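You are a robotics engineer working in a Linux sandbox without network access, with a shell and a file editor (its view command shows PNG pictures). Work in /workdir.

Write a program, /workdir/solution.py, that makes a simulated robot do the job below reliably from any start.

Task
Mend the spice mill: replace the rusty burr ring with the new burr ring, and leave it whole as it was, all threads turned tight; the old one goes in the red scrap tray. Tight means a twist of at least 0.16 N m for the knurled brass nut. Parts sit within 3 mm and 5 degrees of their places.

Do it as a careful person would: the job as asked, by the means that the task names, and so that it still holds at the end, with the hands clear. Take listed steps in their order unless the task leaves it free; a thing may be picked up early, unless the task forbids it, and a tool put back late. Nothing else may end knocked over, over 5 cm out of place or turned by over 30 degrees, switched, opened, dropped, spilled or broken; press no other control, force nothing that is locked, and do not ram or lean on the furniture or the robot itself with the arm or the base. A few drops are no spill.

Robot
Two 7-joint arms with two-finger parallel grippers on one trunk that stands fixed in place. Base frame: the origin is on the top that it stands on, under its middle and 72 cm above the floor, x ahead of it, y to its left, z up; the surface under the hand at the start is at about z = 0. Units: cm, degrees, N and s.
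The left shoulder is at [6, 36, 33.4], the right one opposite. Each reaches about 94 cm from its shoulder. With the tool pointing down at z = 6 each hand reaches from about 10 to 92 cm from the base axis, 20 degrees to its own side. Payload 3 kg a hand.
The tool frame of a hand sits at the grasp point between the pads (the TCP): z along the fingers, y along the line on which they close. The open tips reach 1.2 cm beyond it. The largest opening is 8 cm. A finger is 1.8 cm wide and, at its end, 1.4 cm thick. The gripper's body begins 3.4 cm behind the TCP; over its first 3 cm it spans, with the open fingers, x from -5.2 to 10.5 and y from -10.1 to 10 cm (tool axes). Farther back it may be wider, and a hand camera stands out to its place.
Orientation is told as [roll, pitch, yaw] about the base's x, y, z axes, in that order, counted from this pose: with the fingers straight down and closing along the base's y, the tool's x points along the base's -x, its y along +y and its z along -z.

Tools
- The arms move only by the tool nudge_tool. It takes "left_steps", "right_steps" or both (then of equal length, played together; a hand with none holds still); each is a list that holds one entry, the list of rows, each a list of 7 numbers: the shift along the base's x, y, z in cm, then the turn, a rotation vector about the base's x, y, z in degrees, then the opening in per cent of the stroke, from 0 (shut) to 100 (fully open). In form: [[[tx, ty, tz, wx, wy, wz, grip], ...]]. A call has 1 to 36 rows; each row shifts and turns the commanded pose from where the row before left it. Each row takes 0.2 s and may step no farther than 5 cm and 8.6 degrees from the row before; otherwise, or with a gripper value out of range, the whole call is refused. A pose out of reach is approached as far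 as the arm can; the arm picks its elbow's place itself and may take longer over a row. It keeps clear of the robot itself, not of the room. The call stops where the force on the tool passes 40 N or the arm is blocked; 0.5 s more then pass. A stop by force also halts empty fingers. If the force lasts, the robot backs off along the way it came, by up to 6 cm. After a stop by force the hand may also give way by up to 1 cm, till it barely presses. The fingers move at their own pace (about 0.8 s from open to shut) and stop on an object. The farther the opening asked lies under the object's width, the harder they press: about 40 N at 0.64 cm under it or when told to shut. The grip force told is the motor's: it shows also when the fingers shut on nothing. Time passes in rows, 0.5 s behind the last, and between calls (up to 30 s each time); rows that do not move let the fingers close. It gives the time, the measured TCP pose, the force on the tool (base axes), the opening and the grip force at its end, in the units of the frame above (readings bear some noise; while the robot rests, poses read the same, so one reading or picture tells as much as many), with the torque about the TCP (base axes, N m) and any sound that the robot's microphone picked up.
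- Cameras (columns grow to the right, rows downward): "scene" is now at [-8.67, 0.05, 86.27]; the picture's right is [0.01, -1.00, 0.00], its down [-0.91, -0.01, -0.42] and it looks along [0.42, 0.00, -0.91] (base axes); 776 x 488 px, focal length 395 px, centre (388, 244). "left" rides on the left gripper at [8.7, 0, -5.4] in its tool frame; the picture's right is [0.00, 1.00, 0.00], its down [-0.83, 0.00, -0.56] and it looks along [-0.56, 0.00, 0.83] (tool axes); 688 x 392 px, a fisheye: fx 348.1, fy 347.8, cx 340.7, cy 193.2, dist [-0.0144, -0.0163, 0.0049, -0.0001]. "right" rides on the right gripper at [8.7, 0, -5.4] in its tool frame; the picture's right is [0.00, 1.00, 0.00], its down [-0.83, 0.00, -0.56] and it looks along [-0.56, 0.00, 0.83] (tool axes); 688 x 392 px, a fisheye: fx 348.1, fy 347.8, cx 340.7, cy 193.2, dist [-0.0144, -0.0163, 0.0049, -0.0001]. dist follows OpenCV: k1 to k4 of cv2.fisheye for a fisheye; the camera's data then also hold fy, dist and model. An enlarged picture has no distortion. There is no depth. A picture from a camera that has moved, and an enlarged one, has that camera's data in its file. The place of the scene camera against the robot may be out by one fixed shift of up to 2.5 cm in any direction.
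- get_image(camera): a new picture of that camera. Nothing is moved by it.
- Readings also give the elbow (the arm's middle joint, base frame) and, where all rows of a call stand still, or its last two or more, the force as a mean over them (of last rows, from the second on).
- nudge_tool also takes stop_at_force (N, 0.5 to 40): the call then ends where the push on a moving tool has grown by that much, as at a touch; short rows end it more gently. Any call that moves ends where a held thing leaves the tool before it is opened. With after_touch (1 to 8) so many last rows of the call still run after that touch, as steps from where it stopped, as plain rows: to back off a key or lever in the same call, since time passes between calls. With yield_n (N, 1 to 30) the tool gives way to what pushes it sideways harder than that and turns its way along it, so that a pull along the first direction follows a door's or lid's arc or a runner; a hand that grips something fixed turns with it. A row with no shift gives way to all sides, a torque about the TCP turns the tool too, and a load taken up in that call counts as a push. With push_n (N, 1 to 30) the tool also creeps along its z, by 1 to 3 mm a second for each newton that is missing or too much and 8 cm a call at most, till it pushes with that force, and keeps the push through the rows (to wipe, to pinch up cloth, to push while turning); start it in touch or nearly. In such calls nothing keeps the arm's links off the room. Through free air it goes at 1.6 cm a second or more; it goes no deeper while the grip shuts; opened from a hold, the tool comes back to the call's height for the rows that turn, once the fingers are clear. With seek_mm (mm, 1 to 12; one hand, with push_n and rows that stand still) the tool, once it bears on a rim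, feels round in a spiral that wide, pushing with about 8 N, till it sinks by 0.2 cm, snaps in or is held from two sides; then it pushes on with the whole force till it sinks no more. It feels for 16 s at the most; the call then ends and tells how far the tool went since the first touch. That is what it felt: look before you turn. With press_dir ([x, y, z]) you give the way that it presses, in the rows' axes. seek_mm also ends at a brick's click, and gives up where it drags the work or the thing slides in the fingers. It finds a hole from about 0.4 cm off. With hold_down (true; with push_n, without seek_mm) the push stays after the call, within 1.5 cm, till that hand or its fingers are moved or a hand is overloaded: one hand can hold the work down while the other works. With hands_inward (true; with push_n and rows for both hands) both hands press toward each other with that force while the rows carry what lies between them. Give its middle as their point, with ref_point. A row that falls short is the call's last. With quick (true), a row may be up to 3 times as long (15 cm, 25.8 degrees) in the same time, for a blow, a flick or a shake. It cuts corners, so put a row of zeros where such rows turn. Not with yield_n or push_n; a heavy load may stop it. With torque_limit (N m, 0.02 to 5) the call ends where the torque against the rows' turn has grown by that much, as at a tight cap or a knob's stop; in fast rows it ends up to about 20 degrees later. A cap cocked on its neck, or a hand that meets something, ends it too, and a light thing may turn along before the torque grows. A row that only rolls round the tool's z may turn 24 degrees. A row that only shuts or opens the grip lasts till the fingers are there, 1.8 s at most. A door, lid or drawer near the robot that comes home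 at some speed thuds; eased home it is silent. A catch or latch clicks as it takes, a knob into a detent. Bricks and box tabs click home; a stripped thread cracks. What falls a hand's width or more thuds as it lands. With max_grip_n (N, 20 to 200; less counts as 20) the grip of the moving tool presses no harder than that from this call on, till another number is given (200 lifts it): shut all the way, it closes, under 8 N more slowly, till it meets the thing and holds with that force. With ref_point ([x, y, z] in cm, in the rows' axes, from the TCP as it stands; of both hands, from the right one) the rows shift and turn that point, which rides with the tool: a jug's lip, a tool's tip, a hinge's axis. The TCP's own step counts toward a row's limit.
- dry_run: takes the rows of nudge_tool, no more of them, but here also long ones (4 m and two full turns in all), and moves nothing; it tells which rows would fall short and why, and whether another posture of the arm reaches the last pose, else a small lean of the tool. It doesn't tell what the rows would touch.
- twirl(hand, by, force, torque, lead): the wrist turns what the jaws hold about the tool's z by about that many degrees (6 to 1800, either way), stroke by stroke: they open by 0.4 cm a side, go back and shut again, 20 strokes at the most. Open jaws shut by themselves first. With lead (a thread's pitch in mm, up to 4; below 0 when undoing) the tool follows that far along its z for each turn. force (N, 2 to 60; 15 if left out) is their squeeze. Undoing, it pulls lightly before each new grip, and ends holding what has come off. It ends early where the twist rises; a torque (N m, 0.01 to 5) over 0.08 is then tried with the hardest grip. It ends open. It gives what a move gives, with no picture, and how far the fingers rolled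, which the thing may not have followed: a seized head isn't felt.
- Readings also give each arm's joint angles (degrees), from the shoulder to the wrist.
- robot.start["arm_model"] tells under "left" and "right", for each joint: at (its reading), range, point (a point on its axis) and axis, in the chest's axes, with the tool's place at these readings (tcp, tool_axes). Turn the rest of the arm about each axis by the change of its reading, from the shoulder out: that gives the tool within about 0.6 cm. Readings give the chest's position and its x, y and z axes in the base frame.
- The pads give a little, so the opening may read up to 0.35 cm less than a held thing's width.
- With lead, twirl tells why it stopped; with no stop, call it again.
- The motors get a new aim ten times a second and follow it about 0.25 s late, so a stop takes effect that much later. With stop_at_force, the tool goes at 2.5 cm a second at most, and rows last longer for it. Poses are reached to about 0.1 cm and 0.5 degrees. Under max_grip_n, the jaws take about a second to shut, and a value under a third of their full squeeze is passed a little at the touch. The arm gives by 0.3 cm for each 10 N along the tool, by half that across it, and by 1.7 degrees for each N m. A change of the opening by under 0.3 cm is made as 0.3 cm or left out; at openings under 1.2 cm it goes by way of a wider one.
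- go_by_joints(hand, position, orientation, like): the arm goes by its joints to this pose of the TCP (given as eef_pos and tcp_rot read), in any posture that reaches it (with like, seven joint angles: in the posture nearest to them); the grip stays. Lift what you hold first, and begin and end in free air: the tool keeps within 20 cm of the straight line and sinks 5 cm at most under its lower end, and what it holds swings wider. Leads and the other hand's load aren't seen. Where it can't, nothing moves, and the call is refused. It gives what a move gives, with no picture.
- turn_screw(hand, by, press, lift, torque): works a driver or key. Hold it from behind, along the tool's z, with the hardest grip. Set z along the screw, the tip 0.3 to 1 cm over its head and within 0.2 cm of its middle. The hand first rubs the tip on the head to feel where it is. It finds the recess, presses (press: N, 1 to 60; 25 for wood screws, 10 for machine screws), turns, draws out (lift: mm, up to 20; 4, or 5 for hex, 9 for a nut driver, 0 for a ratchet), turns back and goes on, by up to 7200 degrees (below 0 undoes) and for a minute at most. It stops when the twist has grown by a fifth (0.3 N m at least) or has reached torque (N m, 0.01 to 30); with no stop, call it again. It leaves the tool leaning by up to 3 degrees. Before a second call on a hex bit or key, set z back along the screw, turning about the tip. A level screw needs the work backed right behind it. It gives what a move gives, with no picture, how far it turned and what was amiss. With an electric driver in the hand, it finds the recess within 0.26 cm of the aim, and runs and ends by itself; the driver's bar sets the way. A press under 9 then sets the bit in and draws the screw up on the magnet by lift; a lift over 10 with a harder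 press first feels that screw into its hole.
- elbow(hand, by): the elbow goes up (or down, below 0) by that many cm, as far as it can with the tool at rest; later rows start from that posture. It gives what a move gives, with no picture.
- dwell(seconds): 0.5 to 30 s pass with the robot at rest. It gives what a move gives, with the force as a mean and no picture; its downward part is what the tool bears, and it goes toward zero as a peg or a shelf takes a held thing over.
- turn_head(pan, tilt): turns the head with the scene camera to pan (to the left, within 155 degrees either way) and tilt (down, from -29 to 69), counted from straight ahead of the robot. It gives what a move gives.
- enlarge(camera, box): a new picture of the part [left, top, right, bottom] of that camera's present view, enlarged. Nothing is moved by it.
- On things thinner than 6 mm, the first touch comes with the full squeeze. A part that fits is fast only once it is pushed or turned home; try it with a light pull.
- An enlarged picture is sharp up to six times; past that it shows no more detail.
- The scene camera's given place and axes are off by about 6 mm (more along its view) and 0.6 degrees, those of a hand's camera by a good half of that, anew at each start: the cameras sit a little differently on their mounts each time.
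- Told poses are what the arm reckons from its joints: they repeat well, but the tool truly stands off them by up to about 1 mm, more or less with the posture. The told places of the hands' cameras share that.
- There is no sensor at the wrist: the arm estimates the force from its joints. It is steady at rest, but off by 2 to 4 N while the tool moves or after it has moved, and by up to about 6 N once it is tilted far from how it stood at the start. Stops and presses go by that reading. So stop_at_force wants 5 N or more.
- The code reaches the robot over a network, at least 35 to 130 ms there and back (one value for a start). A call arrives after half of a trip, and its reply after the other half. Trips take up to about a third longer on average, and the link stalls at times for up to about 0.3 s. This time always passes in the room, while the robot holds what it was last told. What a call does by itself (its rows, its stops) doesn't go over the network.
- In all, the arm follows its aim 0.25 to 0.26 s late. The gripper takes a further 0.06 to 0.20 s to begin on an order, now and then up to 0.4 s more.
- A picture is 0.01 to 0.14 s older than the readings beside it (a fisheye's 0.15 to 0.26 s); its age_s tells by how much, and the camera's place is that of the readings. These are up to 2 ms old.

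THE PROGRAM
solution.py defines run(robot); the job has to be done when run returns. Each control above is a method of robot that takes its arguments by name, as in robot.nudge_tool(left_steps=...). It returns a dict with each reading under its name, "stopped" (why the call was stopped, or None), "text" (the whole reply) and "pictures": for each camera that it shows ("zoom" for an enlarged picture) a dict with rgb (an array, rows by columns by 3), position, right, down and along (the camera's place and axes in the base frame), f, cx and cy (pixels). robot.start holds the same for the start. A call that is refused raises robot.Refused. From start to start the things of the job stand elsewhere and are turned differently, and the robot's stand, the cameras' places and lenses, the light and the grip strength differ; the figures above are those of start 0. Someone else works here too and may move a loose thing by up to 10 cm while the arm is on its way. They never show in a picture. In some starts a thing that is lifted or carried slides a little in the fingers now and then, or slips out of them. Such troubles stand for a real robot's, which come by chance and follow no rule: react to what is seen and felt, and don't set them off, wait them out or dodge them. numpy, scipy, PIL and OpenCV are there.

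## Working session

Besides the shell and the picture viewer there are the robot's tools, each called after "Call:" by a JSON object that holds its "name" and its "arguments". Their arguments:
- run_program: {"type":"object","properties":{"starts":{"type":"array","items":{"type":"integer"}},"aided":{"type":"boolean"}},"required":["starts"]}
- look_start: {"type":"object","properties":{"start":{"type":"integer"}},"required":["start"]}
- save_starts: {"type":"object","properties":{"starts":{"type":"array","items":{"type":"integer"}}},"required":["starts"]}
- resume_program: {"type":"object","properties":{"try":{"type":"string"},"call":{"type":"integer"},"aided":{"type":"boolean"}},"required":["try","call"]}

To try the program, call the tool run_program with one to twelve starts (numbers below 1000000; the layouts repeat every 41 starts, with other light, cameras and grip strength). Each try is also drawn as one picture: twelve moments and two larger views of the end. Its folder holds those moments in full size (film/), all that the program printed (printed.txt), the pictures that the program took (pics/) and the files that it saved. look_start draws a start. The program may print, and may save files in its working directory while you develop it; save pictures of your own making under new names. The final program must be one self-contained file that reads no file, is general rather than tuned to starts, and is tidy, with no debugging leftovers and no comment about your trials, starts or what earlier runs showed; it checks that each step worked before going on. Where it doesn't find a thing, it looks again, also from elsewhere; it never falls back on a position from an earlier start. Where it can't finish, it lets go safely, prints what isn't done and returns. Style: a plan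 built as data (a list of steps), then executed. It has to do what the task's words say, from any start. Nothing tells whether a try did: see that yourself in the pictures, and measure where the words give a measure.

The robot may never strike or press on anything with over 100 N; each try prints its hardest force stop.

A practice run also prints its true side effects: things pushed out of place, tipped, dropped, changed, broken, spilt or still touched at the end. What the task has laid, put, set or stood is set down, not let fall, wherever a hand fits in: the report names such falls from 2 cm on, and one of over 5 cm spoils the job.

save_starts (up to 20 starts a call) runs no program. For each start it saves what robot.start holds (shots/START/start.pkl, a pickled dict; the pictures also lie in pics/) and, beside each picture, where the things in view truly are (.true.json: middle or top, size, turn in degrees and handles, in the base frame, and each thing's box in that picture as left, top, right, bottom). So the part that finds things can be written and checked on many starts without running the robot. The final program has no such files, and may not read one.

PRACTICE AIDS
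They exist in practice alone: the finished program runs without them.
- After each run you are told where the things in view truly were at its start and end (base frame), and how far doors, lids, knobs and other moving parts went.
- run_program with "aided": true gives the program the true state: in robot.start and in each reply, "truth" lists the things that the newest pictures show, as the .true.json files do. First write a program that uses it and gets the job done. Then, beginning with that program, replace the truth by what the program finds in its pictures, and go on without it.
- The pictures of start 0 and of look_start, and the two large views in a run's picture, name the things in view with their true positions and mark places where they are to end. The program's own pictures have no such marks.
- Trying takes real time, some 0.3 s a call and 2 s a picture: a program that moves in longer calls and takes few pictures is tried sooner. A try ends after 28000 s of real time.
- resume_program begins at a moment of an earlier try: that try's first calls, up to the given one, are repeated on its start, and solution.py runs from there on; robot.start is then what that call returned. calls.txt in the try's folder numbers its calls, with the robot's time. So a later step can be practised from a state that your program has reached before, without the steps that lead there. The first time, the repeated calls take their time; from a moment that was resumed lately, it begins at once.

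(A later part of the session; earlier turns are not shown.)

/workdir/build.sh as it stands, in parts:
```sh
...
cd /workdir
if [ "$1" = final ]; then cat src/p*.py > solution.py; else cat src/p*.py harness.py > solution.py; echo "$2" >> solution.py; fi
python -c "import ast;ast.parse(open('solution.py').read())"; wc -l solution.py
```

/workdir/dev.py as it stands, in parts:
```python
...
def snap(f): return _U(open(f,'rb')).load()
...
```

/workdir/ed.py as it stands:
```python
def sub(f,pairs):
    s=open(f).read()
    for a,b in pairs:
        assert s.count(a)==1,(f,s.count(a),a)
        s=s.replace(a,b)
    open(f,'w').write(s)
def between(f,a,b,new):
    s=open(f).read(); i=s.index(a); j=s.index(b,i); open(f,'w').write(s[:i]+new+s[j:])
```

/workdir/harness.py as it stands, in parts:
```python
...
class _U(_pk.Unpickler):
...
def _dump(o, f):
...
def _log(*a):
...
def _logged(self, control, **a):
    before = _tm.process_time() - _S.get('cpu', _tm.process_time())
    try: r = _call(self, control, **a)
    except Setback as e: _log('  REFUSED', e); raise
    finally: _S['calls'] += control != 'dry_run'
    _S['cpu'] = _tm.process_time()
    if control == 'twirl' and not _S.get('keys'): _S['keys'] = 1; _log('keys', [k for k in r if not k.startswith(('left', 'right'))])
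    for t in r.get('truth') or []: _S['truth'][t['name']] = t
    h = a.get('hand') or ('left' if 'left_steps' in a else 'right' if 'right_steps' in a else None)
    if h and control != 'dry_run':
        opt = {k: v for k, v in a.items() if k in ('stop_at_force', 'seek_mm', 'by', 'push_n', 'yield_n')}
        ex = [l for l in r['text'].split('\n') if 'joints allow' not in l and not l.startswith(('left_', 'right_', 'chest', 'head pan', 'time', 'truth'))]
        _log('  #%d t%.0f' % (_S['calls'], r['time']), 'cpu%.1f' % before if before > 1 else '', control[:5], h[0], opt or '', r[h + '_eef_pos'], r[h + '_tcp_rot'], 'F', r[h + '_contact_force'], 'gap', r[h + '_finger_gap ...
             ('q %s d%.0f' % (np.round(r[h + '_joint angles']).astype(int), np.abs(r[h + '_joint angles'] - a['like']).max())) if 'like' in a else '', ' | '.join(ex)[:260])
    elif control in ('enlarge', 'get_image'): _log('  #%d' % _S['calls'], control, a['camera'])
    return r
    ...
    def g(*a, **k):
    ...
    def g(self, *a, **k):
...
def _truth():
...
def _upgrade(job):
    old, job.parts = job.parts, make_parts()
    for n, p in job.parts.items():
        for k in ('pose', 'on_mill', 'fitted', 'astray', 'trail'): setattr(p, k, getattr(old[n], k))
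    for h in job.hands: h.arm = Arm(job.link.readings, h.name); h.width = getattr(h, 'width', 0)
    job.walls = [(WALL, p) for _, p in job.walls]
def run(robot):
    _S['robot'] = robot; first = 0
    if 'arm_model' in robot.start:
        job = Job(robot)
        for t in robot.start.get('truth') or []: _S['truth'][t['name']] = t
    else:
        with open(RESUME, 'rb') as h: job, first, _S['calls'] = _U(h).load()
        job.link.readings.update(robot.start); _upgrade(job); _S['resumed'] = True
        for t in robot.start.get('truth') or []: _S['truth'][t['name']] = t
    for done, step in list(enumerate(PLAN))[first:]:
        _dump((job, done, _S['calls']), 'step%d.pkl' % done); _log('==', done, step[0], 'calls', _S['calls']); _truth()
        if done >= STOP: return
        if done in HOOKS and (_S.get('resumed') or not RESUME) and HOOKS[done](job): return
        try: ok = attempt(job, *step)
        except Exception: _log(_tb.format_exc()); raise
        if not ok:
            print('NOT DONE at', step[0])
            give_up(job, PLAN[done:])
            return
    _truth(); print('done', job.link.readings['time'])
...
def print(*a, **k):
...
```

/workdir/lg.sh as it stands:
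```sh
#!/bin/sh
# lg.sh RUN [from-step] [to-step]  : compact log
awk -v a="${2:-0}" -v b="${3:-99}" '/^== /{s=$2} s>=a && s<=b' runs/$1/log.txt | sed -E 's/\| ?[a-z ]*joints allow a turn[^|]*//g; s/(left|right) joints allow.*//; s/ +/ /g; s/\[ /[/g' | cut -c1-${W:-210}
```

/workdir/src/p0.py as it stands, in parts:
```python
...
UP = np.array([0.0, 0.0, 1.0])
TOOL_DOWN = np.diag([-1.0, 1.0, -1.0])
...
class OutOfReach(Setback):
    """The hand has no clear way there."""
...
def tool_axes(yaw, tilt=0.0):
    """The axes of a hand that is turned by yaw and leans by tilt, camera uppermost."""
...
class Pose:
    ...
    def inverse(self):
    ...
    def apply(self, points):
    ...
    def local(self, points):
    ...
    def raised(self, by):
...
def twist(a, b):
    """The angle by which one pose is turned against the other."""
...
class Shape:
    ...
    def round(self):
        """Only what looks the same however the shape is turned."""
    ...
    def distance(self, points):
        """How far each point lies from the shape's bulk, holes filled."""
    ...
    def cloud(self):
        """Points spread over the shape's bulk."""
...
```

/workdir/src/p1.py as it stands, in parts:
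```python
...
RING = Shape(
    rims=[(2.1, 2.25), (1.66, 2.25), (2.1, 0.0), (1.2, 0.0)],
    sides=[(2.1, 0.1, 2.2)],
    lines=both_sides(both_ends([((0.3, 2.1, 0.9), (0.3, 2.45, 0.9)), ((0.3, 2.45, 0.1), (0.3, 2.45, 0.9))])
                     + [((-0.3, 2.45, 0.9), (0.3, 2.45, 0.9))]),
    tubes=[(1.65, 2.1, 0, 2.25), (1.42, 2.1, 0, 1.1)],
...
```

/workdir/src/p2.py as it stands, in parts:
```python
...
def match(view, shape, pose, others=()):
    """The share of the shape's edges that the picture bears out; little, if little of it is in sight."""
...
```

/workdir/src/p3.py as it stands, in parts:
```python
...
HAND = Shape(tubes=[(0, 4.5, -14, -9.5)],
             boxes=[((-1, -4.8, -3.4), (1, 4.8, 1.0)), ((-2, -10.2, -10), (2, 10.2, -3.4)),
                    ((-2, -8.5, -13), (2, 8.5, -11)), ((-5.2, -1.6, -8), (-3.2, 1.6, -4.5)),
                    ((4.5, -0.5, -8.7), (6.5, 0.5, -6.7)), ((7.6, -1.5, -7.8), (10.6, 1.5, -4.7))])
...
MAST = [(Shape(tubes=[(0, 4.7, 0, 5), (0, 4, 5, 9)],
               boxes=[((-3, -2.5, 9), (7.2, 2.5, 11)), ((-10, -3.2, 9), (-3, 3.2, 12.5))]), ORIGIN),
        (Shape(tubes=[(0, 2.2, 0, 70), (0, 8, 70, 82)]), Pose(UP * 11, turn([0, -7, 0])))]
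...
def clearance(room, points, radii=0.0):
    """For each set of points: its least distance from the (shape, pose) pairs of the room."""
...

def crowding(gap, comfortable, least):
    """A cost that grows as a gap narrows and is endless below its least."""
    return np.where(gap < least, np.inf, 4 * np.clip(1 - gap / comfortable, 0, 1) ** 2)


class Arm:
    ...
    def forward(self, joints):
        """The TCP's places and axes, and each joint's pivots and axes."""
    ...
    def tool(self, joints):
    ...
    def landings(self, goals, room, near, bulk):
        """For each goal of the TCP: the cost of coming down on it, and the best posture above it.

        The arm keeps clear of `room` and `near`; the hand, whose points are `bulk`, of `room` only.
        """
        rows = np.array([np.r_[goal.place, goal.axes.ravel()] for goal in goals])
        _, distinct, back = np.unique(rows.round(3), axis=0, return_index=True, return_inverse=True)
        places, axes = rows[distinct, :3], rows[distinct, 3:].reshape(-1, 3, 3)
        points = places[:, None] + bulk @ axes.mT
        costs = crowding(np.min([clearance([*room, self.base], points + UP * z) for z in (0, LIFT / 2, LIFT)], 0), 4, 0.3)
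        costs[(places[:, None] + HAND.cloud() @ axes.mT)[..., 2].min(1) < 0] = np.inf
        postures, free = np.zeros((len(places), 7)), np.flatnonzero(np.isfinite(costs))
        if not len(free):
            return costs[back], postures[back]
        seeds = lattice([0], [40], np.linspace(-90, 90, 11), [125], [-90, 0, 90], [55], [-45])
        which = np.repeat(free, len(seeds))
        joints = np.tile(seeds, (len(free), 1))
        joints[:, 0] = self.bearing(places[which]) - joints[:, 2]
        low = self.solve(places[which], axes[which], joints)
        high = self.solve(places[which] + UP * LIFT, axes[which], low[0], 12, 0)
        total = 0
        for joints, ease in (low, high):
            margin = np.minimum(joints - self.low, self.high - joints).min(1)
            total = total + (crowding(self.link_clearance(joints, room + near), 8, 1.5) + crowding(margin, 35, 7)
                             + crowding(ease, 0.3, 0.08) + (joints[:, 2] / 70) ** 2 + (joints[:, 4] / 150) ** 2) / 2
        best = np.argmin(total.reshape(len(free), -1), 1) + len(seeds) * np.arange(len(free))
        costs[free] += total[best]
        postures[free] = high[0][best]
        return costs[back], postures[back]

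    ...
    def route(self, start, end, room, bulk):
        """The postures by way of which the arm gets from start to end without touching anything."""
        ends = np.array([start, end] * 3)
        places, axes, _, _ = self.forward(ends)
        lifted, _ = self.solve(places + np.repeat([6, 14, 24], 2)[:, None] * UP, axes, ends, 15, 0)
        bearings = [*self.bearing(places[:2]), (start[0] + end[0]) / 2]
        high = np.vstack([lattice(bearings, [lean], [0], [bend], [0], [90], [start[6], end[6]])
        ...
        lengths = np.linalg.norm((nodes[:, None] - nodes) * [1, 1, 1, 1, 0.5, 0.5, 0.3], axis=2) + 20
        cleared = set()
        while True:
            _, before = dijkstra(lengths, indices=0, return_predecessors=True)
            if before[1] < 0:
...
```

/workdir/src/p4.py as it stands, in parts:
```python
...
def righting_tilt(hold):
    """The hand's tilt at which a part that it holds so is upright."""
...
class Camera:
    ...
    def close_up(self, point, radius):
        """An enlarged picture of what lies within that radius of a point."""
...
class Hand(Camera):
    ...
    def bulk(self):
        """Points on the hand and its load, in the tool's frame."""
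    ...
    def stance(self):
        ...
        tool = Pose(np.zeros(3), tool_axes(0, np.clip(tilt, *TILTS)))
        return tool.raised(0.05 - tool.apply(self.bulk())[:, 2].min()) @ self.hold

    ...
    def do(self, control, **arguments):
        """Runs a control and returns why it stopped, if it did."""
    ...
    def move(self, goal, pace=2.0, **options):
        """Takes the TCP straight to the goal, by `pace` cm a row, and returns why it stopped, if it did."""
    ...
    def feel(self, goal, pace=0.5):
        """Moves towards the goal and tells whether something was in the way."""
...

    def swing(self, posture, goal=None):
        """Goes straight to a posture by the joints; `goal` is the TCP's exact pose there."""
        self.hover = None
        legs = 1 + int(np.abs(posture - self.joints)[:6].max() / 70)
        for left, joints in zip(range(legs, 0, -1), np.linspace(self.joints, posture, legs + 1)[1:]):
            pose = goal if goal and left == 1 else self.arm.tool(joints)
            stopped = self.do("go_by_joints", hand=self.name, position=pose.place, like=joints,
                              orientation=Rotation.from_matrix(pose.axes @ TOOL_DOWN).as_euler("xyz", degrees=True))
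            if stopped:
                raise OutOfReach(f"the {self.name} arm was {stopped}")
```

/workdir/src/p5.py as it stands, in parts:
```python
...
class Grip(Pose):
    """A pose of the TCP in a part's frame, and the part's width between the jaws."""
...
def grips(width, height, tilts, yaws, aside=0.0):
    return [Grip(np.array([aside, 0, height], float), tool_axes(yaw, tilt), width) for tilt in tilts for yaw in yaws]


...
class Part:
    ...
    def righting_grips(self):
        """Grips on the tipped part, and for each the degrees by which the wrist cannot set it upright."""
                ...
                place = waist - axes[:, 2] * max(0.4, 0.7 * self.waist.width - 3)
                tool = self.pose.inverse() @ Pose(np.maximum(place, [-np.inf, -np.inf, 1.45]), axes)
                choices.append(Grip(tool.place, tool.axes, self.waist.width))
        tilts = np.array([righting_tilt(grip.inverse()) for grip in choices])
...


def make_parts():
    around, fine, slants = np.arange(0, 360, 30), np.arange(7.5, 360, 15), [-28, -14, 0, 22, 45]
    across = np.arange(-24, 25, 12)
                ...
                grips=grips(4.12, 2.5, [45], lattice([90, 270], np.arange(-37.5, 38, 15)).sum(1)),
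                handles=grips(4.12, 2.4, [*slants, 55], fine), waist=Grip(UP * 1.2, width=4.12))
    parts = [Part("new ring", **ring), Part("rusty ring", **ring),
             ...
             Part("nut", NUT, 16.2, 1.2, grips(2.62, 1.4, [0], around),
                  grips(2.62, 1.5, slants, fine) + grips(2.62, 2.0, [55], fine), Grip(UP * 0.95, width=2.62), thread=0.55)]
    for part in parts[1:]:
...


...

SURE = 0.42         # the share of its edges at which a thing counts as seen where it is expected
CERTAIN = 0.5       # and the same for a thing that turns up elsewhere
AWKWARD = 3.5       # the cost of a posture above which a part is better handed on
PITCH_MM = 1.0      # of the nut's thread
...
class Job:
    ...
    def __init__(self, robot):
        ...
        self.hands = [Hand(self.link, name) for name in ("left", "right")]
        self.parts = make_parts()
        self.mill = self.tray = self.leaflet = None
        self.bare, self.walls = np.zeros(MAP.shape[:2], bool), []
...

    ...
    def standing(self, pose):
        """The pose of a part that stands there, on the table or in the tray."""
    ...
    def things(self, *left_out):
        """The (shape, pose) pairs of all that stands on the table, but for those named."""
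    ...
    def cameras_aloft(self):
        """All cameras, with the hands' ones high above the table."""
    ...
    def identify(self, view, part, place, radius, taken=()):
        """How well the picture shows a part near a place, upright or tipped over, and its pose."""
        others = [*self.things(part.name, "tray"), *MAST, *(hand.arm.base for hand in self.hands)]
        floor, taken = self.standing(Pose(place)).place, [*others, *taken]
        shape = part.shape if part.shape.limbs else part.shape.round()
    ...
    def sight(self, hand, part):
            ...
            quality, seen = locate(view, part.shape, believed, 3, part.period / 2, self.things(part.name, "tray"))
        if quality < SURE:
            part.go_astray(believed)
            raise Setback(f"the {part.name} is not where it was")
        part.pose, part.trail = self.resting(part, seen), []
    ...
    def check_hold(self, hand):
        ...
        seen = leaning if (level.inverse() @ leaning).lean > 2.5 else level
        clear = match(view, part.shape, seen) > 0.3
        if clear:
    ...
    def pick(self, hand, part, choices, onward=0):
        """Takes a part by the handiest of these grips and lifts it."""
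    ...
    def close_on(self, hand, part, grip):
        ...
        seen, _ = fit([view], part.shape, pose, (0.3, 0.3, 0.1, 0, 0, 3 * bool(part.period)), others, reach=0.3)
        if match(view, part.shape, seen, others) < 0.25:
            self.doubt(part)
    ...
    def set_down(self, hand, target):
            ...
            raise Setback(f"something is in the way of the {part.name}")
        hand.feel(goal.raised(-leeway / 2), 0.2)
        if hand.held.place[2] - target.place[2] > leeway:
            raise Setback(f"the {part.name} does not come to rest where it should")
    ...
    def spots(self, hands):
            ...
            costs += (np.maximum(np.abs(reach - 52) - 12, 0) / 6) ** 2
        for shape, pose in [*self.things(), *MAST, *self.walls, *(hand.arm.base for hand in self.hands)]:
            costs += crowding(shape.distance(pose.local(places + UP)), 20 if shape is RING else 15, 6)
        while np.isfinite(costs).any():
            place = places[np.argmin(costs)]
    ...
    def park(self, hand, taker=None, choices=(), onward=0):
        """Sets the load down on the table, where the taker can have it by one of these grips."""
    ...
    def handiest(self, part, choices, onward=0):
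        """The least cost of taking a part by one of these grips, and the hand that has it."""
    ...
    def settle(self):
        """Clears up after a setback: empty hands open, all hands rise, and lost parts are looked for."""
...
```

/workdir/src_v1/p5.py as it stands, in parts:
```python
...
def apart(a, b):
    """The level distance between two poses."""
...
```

```bash
cd /workdir; for r in 189 191 159 140; do echo "## $r"; grep 'locate.* r3 ' runs/024_start$r/log.txt | awk '{printf "%s ",$NF}'; echo; grep twirl runs/024_start$r/log.txt | sed -E 's/.*(t[0-9]+).*gap/\1/' | cut -c1-150; done; W=200 ./lg.sh 024_start191 7 7 | grep -v 'fit (\|match' | grep -B6 -A16 'hunt mill'
```

```text
## 189
0.71 0.78 0.79 0.69 0.69 0.75 0.75 0.50 0.70 0.80 0.52 0.76 0.61 0.68 0.64 0.80 0.59 
t128 4.16  fingers rolled: -900.0 | strokes: 6
t202 4.08  fingers rolled: -900.0 | strokes: 6
t248 2.57  fingers rolled: -540.0 | strokes: 4 | stopped: it has come off its thread and is still held
t610 4.08  fingers rolled: 1040.0 | strokes: 7
t672 4.08  fingers rolled: 900.0 | strokes: 6
t707 4.0  fingers rolled: 249.0 | strokes: 4 | stopped: the twist at the wrist rose to the torque asked for
## 191
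0.64 0.71 0.74 0.58 0.66 0.72 0.78 0.48 0.73 0.80 0.78 0.84 0.41 0.59 0.50 0.76 0.55 0.65 0.61 0.81 0.53 
t128 4.26  fingers rolled: -990.0 | strokes: 6
t201 4.28  fingers rolled: -880.0 | strokes: 6
t255 2.58  fingers rolled: -600.0 | strokes: 6 | stopped: it has come off its thread and is still held
t652 4.23  fingers rolled: 1080.0 | strokes: 7
t715 4.16  fingers rolled: 1000.0 | strokes: 7
t739 4.0  fingers rolled: 101.0 | strokes: 3 | stopped: the twist at the wrist rose to the torque asked for
## 159
0.66 0.75 0.82 0.59 0.73 0.79 0.89 0.53 0.78 0.72 0.80 0.79 0.72 0.80 0.54 0.89 0.66 0.70 0.68 0.81 0.64 
t138 4.26  fingers rolled: -930.0 | strokes: 6
t211 4.26  fingers rolled: -890.0 | strokes: 6
t266 2.57  fingers rolled: -600.0 | strokes: 6 | stopped: it has come off its thread and is still held
t744 4.07  fingers rolled: 1080.0 | strokes: 7
t807 4.07  fingers rolled: 1020.0 | strokes: 7
t830 3.98  fingers rolled: 64.0 | strokes: 3 | stopped: the twist at the wrist rose to the torque asked for
## 140
0.75 0.74 0.77 0.65 0.76 0.75 0.79 0.54 0.79 0.77 0.75 0.82 0.78 0.78 0.56 0.78 0.66 0.76 0.63 0.74 0.55 
t131 4.18  fingers rolled: -970.0 | strokes: 6
t206 4.06  fingers rolled: -900.0 | strokes: 6
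t278 4.06  fingers rolled: -650.0 | strokes: 6
t287 2.58  fingers rolled: -130.0 | strokes: 2 | stopped: it has come off its thread and is still held
t738 4.06  stops so far: 1, the hardest at 40 N | fingers rolled: 940.0 | strokes: 6
t801 4.06  stops so far: 1, the hardest at 40 N | fingers rolled: 930.0 | strokes: 6
t839 3.98  stops so far: 1, the hardest at 40 N | fingers rolled: 326.0 | strokes: 4 | stopped: the twist at the wrist rose to the torque asked for
 #168 t433 go_by l [23.23, -21.82, 21.46] [0.2, 45.1, 143.4] F [3.9, 0.5, 0.7] gap 4.12 q [70 12 4 128 -87 26 -65] d2 
> check_hold left
 #170 enlarge left
 hold: tcp in part (0.01 0.04 2.46|97.8^45.0) tilt 45.0
 #172 enlarge left
 locate (23.22 -21.85 0.00|-134.7^0.0) r3 -> (23.30 -21.88 -0.06|-134.7^0.0) q 0.41
> hunt mill (23.22 -21.85 0.00|-134.7^0.0) 
 #174 get_image left
 locate (23.22 -21.85 0.00|-134.7^0.0) r13 -> (23.34 -21.85 0.04|-134.7^0.0) q 0.43
!! put the new ring in the mill: the mill is not where it was
> gauge left
 #175 t441 cpu2.2 go_by l [27.25, -21.79, 23.83] [16.4, 25.1, -158.6] F [0.6, 0.4, -0.7] gap 4.12 q [67 13 7 120 -45 40 -55] d5 
 #176 t443 go_by l [23.33, -21.87, 25.01] [-0.1, 0.1, -119.7] F [1.5, 1.5, -1.2] gap 4.12 q [68 14 6 112 -2 54 -45] d4 
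 #178 enlarge left
 locate (23.34 -21.85 0.00|-134.7^0.0) r3 -> (23.25 -21.86 -0.02|-134.9^0.0) q 0.59
 #179 t448 go_by l [23.33, -21.85, 24.98] [0.0, 0.1, 120.6] F [0.8, 0.7, 0.0] gap 4.12 q [66 14 8 112 -2 53 -164] d2 
 #181 enlarge left
 #182 t452 go_by l [23.36, -21.87, 24.99] [0.0, 0.1, -159.9] F [0.6, 0.0, 0.1] gap 4.12 q [71 14 2 112 -1 53 -86] d3 
 #184 enlarge left
 #185 t455 go_by l [23.34, -21.85, 25.05] [0.0, -0.1, -80.1] F [0.1, 0.6, 1.9] gap 4.12 q [70 14 4 112 -1 53 -6] d2 
 #187 enlarge left
 #188 t459 go_by l [23.37, -21.86, 24.97] [0.0, 0.2, 0.1] F [1.7, 1.7, 0.5] gap 4.12 q [68 15 6 112 -2 54 74] d0 
 #190 enlarge left
```

```bash
cd /workdir; sed -n '98,104p' runs/024_start140/calls.txt | cut -c1-330; sed -n '75,79p;130,135p' runs/024_start159/calls.txt | cut -c1-330;  W=200 ./lg.sh 024_start159 4 4 | grep -A9 '#79' | cut -c1-150; python - <<'E'
from dev import *
for r in ('140','159'):
    j=snap(f'runs/024_start{r}/step{6 if r=="140" else 7}.pkl')[0]
    for h,p in j.barred:
        T=h.arm.tool(p); print(r,h.name,p.round(),T.place.round(1),round(T.yaw))
E
```

```text
98 359.4 s dwell
99 359.5 s enlarge
100 363.7 s go_by_joints
101 369.9 s go_by_joints
102 371.0 s dwell
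103 371.1 s enlarge
104 375.4 s nudge_tool
75 306.8 s go_by_joints
76 311.1 s go_by_joints
77 313.7 s go_by_joints
78 315.4 s go_by_joints
79 316.6 s dwell
130 411.8 s go_by_joints
131 414.4 s go_by_joints
132 415.6 s dwell
133 415.7 s enlarge
134 420.0 s nudge_tool
135 422.1 s nudge_tool
 #79 t315 go_by l [10.18, -13.98, 11.37] [0.0, -5.8, -173.7] F [1.5, -0.6, 2.6] gap 2.38 q [18 34 63 135 -42 37 -62] d0 
> check_hold left
 #81 enlarge left
 fit (10.00 -14.01 10.00|-150.1^0.3) -> (9.79 -14.03 9.96|-141.9^0.3)
 fit (9.79 -14.03 9.96|-141.9^0.3) -> (10.15 -14.01 10.00|-149.6^9.1)
 match 0.63
!! take off the crank: the crank has slid in the fingers
> park left
 #82 t319 go_by l [10.16, -13.95, 17.39] [-0.1, -5.9, -173.6] F [1.0, -0.6, 0.6] gap 2.38 q [7 29 76 135 -34 43 -67] d1 
 #83 t321 go_by l [34.58, -24.45, 34.28] [5.6, 28.3, 164.1] F [0.1, -0.4, 0.7] gap 2.38 q [15 20 58 108 -50 49 -99] d1 
140 left [ 25.  27.  61. 129. -36.  43. -10.] [ 10.  -16.9  15.4] -120
140 left [  30.   23.   55.  130.  -30.   41. -163.] [ 10.  -17.1  15.4] 90
140 left [ 31.  22.  54. 130. -28.  40. -45.] [ 10.1 -17.   15.4] -150
159 left [  25.   32.   59.  130.  -40.   46. -150.] [ 10.  -14.2  11.4] 96
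159 left [ 57.  52.   8.  76. -66.  54. -70.] [ 49.  -29.   12.5] -174
159 left [ 57.  52.   8.  76. -66.  54. -70.] [ 49.  -29.   12.5] -174
159 left [ 57.  52.   8.  76. -66.  54. -70.] [ 49.  -29.   12.5] -174
```

```bash
cd /workdir; python - <<'E'
from ed import *
sub('harness.py',[("    if 'arm_model' in robot.start:","    if robot.start['time'] < 1:"),
("    except Setback as e: _log('  REFUSED', e); raise\n    finally: _S['calls'] += control != 'dry_run'","    except Setback as e: _log('  REFUSED', e, np.round(a.get('position', 0), 1), np.round(a.get('like', 0))); raise\n    _S['calls'] += 1"),
("'time', 'truth'))]","'time', 'truth', 'stops so far'))]")])
sub('src/p3.py',[('((-1, -4.8, -3.4), (1, 4.8, 1.0))','((-0.9, -4.8, -3.4), (0.9, 4.8, 1.2))'),
('''def crowding(''','''def least_height(axes):
    """How high above the table the TCP stays so that a hand with these axes does not touch it."""
    return 0.15 - (axes[..., 2, :] @ HAND.cloud().T).min(-1)


def crowding('''),
('''        costs[(places[:, None] + HAND.cloud() @ axes.mT)[..., 2].min(1) < 0] = np.inf
''','''        costs[places[:, 2] < least_height(axes) - 0.35] = np.inf
'''),
('''        cleared = set()
''','''        ups = self.forward(nodes)[1][:, 2]
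        lengths += 600 * (1 - (ups @ ups[:2].T).max(1))     # a hand that keeps its slant keeps its load
        cleared = set()
''')])
between('src/p4.py','    def swing(self','XXXX' ,'') if False else None
s=open('src/p4.py').read(); i=s.index('    def swing(self')
s=s[:i]+'''    def swing(self, posture, goal=None):
        """Goes straight to a posture by the joints; `goal` is the TCP's exact pose there."""
        self.hover = None
        for joints, pose in self.legs(posture, goal, 70):
            angles = Rotation.from_matrix(pose.axes @ TOOL_DOWN).as_euler("xyz", degrees=True)
            try:
                stopped = self.do("go_by_joints", hand=self.name, position=pose.place, orientation=angles, like=joints)
            except OutOfReach:
                stopped = self.glide(joints, pose)
            if stopped:
                raise OutOfReach(f"the {self.name} arm was stopped: {stopped}")

    def glide(self, posture, goal):
        """Follows the way of a swing with the TCP, which the robot allows closer to its own body."""
        for _, pose in self.legs(posture, goal, 15):
            stopped = self.move(pose, 3.0)
            if stopped or np.linalg.norm(self.pose.place - pose.place) > 1 or twist(self.pose, pose) > 5:
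                return stopped or "it falls short"
        return ""

    def legs(self, posture, goal, stride):
        """The postures and poses on the way to a posture, at most `stride` degrees apart."""
        count = 1 + int(np.abs(posture - self.joints)[:6].max() / stride)
        legs = [(joints, self.arm.tool(joints)) for joints in np.linspace(self.joints, posture, count + 1)[1:]]
        return [*legs[:-1], (posture, goal or legs[-1][1])]
'''
open('src/p4.py','w').write(s)
sub('src/p4.py',[('''        count = 1 + int(np.abs(posture - self.joints)[:6].max() / stride)''','''        count = 1 + int(np.abs((posture - self.joints) * [1, 1, 1, 1, 1, 1, 0.25]).max() / stride)'''),
('''        return tool.raised(0.05 - tool.apply(self.bulk())[:, 2].min()) @ self.hold''','''        return tool.raised(max(least_height(tool.axes), -tool.apply(self.bulk())[:, 2].min())) @ self.hold''')])
sub('src/p5.py',[('''    return [Grip(np.array([aside, 0, height], float), tool_axes(yaw, tilt), width) for tilt in tilts for yaw in yaws]
''','''    """Grips at that height on a part that stands upright, or as low as the table lets the hand."""
    return [Grip(np.array([aside, 0, max(height, least_height(tool_axes(0, tilt)))]), tool_axes(yaw, tilt), width)
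            for tilt in tilts for yaw in yaws]
'''),
('''                tool = self.pose.inverse() @ Pose(np.maximum(place, [-np.inf, -np.inf, 1.45]), axes)
''','''                tool = self.pose.inverse() @ Pose(place, axes).raised(max(0, least_height(axes) - place[2]))
'''),
('''grips(2.62, 1.5, slants, fine) + grips(2.62, 2.0, [55], fine), Grip''','''grips(2.62, 1.4, slants, fine), Grip'''),
('[-28, -14, 0, 22, 45]','[-28, -14, 0, 22, 45, 55]'),('[*slants, 55]','slants'),
('''        hand.feel(goal.raised(-leeway / 2), 0.2)
''','''        hand.feel(goal.raised(-min(leeway / 2, goal.place[2] - target_floor - least_height(goal.axes))), 0.2)
'''.replace('target_floor','self.standing(target).place[2]')),
('''        for shape, pose in [*self.things(), *MAST, *self.walls, *(hand.arm.base for hand in self.hands)]:
            costs += crowding(shape.distance(pose.local(places + UP)), 20 if shape is RING else 15, 6)
''','''        for shape, pose in [*self.things(), *self.walls]:
            costs += crowding(shape.distance(pose.local(places + UP)), 20 if shape is RING else 15, 6)
        costs += crowding(clearance(self.body, places[:, None] + UP), 24, 8)
'''),
('''*MAST, *(hand.arm.base for hand in self.hands)]
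        floor''','''*self.body]
        floor'''),
('''        self.parts = make_parts()
''','''        self.body = [*MAST, *(hand.arm.base for hand in self.hands)]
        self.parts = make_parts()
'''),
('''        if quality < SURE:
            self.worker = None
''','''        if quality < (FAINT if quality and apart(seen, self.mill) < 0.35 else SURE):
            self.worker = None
'''),
('''SURE = 0.42         # the share of its edges at which a thing counts as seen where it is expected
CERTAIN = 0.5       # and the same for a thing that turns up elsewhere
''','''FAINT = 0.28        # the share of its edges at which a thing counts as seen just where it is known to be,
SURE = 0.42         # near where it is expected,
CERTAIN = 0.5       # and anywhere else
'''),
('match(view, part.shape, seen) > 0.3','match(view, part.shape, seen) > FAINT'),
('match(view, part.shape, seen, others) < 0.25','match(view, part.shape, seen, others) < FAINT')])
sub('harness.py',[("    job.walls = [","    job.body = [*MAST, *(h.arm.base for h in job.hands)]\n    job.walls = [")])
E
cat > hooks.py <<'E'
def _flip(job, name, choices, t1):
    part = job.parts[name]; _log('#### flip', name)
    hand = job.handiest(part, choices)[1]
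    try: job.pick(hand, part, choices)
    except Setback as e:
        _log('setback', e)
        if not hand.load: raise
    def stance():
        tool = Pose(np.zeros(3), tool_axes(0, t1))
        return tool.raised(max(least_height(tool.axes), -tool.apply(hand.bulk())[:, 2].min())) @ hand.hold
    hand.stance = stance
    try: job.park(hand)
    except Setback as e: _log('setback', e); part.astray = False
    del hand.stance
    _truth()
    return hand
def _aloft(job):
    for cam in job.cameras_aloft():
        for part in job.parts.values():
            if part.name != 'rusty ring': cam.close_up(part.pose.place + UP * 4, 18)
def _tipall(job):
    for name in ('nut', 'new ring', 'hopper', 'crank'):
        part = job.parts[name]
        if name == 'crank': choices = grips(2.2, 2.7, [-28], [90, 270], 7.55)
        else: choices = grips(part.waist.width, {'nut': 1.45, 'new ring': 1.6, 'hopper': 3.9}[name], [-28], range(0, 360, 30) if name != 'new ring' else [80, 100, 260, 280])
        try: _flip(job, name, choices, 45)
        except Setback as e: _log('setback', e); job.settle()
    _aloft(job)
    _truth(); _dump((job, 7, _S['calls']), 'tipped.pkl')
    for name in ('nut', 'new ring', 'hopper'):
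        part = job.parts[name]
        if not 60 < part.pose.lean < 120: continue
        choices, short = part.righting_grips()
        choices = [g for g in choices if abs((part.pose @ g).axes[2, 0] - np.sin(np.radians(-28))) < 0.02 and abs(righting_tilt(g.inverse())) > 100]
        try: _flip(job, name, choices, 45)
        except Setback as e: _log('setback', e); job.settle()
    _aloft(job)
    _truth(); _dump((job, 7, _S['calls']), 'inverted.pkl')
    return True
E
./mock2.sh 17 36; ./build.sh dev "$(cat hooks.py)
RESUME='/workdir/runs/022_start153/step7.pkl'; HOOKS={7:_tipall}"
```

```text
17 OK l:nut (40,-20) l:cra (28,-26) l:hop (13,-14) l:rus45 (49,-20) r:rus0 (56,-41) r:new44 (13,7) l:new44 l:hop l:cra l:nut swings 56 30s
Trying another posture: the arm has no clear way
36 OK l:nut (16,-8) l:cra (10,-14) l:hop (31,-32) l:rus44 (49,-29) r:rus45 (43,-48) l:new21 [tabl 4] (1,-17) l:new45 l:hop l:cra l:nut swings 67 42s
1844 solution.py
```

Call:
{"name": "resume_program", "arguments": {"try": "022_start153", "call": 161, "aided": true}}

```text
start 153: the program ran to its end; ended at 722 s after 167 calls; force stops 0; side effects: none; picture: runs/025_start153/film.png
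truly, at the start (base frame, cm): green spice mill middle [21.8, -23.8, 8.6], turned 2.0 degrees; new burr ring middle [40.8, -12.9, 1.1], turned 98.0 degrees; brass hopper middle [21.8, -23.8, 11.7], turned 2.0 degrees; steel crank middle [25.5, -23.7, 16.7], turned 2.0 degrees; knurled brass nut middle [21.8, -23.8, 17.1], turned 2.0 degrees; rusty burr ring middle [21.8, -23.8, 10.1], turned 2.0 degrees; scrap top [61.1, -42.7, 0.4], turned -78.0 degrees; leaflet middle [52.5, 4.6, 13.3], turned -52.0 degrees
truly, at the end (base frame, cm): green spice mill middle [21.8, -23.8, 8.6], turned 2.0 degrees; new burr ring middle [12.7, -1.8, 1.1], turned 105.0 degrees; brass hopper middle [33.2, -26.1, 2.9], turned 89.0 degrees; steel crank middle [34.2, -6.1, 1.9], turned 30.0 degrees; knurled brass nut middle [21.9, 1.2, 1.3], turned 29.0 degrees; rusty burr ring middle [61.5, -42.6, 1.5], turned -96.0 degrees; scrap top [61.2, -42.7, 0.4], turned -78.0 degrees
```

```bash
cd /workdir; ls runs | tail -8; wc -l src/*.py; cat hooks.py
```

```text
022_start150
022_start153
023_start153
024_start140
024_start159
024_start189
024_start191
025_start153
  221 src/p0.py
   45 src/p1.py
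  365 src/p2.py
  176 src/p3.py
  179 src/p4.py
  708 src/p5.py
 1694 total
def _flip(job, name, choices, t1):
    part = job.parts[name]; _log('#### flip', name)
    hand = job.handiest(part, choices)[1]
    try: job.pick(hand, part, choices)
    except Setback as e:
        _log('setback', e)
        if not hand.load: raise
    def stance():
        tool = Pose(np.zeros(3), tool_axes(0, t1))
        return tool.raised(max(least_height(tool.axes), -tool.apply(hand.bulk())[:, 2].min())) @ hand.hold
    hand.stance = stance
    try: job.park(hand)
    except Setback as e: _log('setback', e); part.astray = False
    del hand.stance
    _truth()
    return hand
def _aloft(job):
    for cam in job.cameras_aloft():
        for part in job.parts.values():
            if part.name != 'rusty ring': cam.close_up(part.pose.place + UP * 4, 18)
def _tipall(job):
    for name in ('nut', 'new ring', 'hopper', 'crank'):
        part = job.parts[name]
        if name == 'crank': choices = grips(2.2, 2.7, [-28], [90, 270], 7.55)
        else: choices = grips(part.waist.width, {'nut': 1.45, 'new ring': 1.6, 'hopper': 3.9}[name], [-28], range(0, 360, 30) if name != 'new ring' else [80, 100, 260, 280])
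        try: _flip(job, name, choices, 45)
        except Setback as e: _log('setback', e); job.settle()
    _aloft(job)
    _truth(); _dump((job, 7, _S['calls']), 'tipped.pkl')
    for name in ('nut', 'new ring', 'hopper'):
        part = job.parts[name]
        if not 60 < part.pose.lean < 120: continue
        choices, short = part.righting_grips()
        choices = [g for g in choices if abs((part.pose @ g).axes[2, 0] - np.sin(np.radians(-28))) < 0.02 and abs(righting_tilt(g.inverse())) > 100]
        try: _flip(job, name, choices, 45)
        except Setback as e: _log('setback', e); job.settle()
    _aloft(job)
    _truth(); _dump((job, 7, _S['calls']), 'inverted.pkl')
    return True
```

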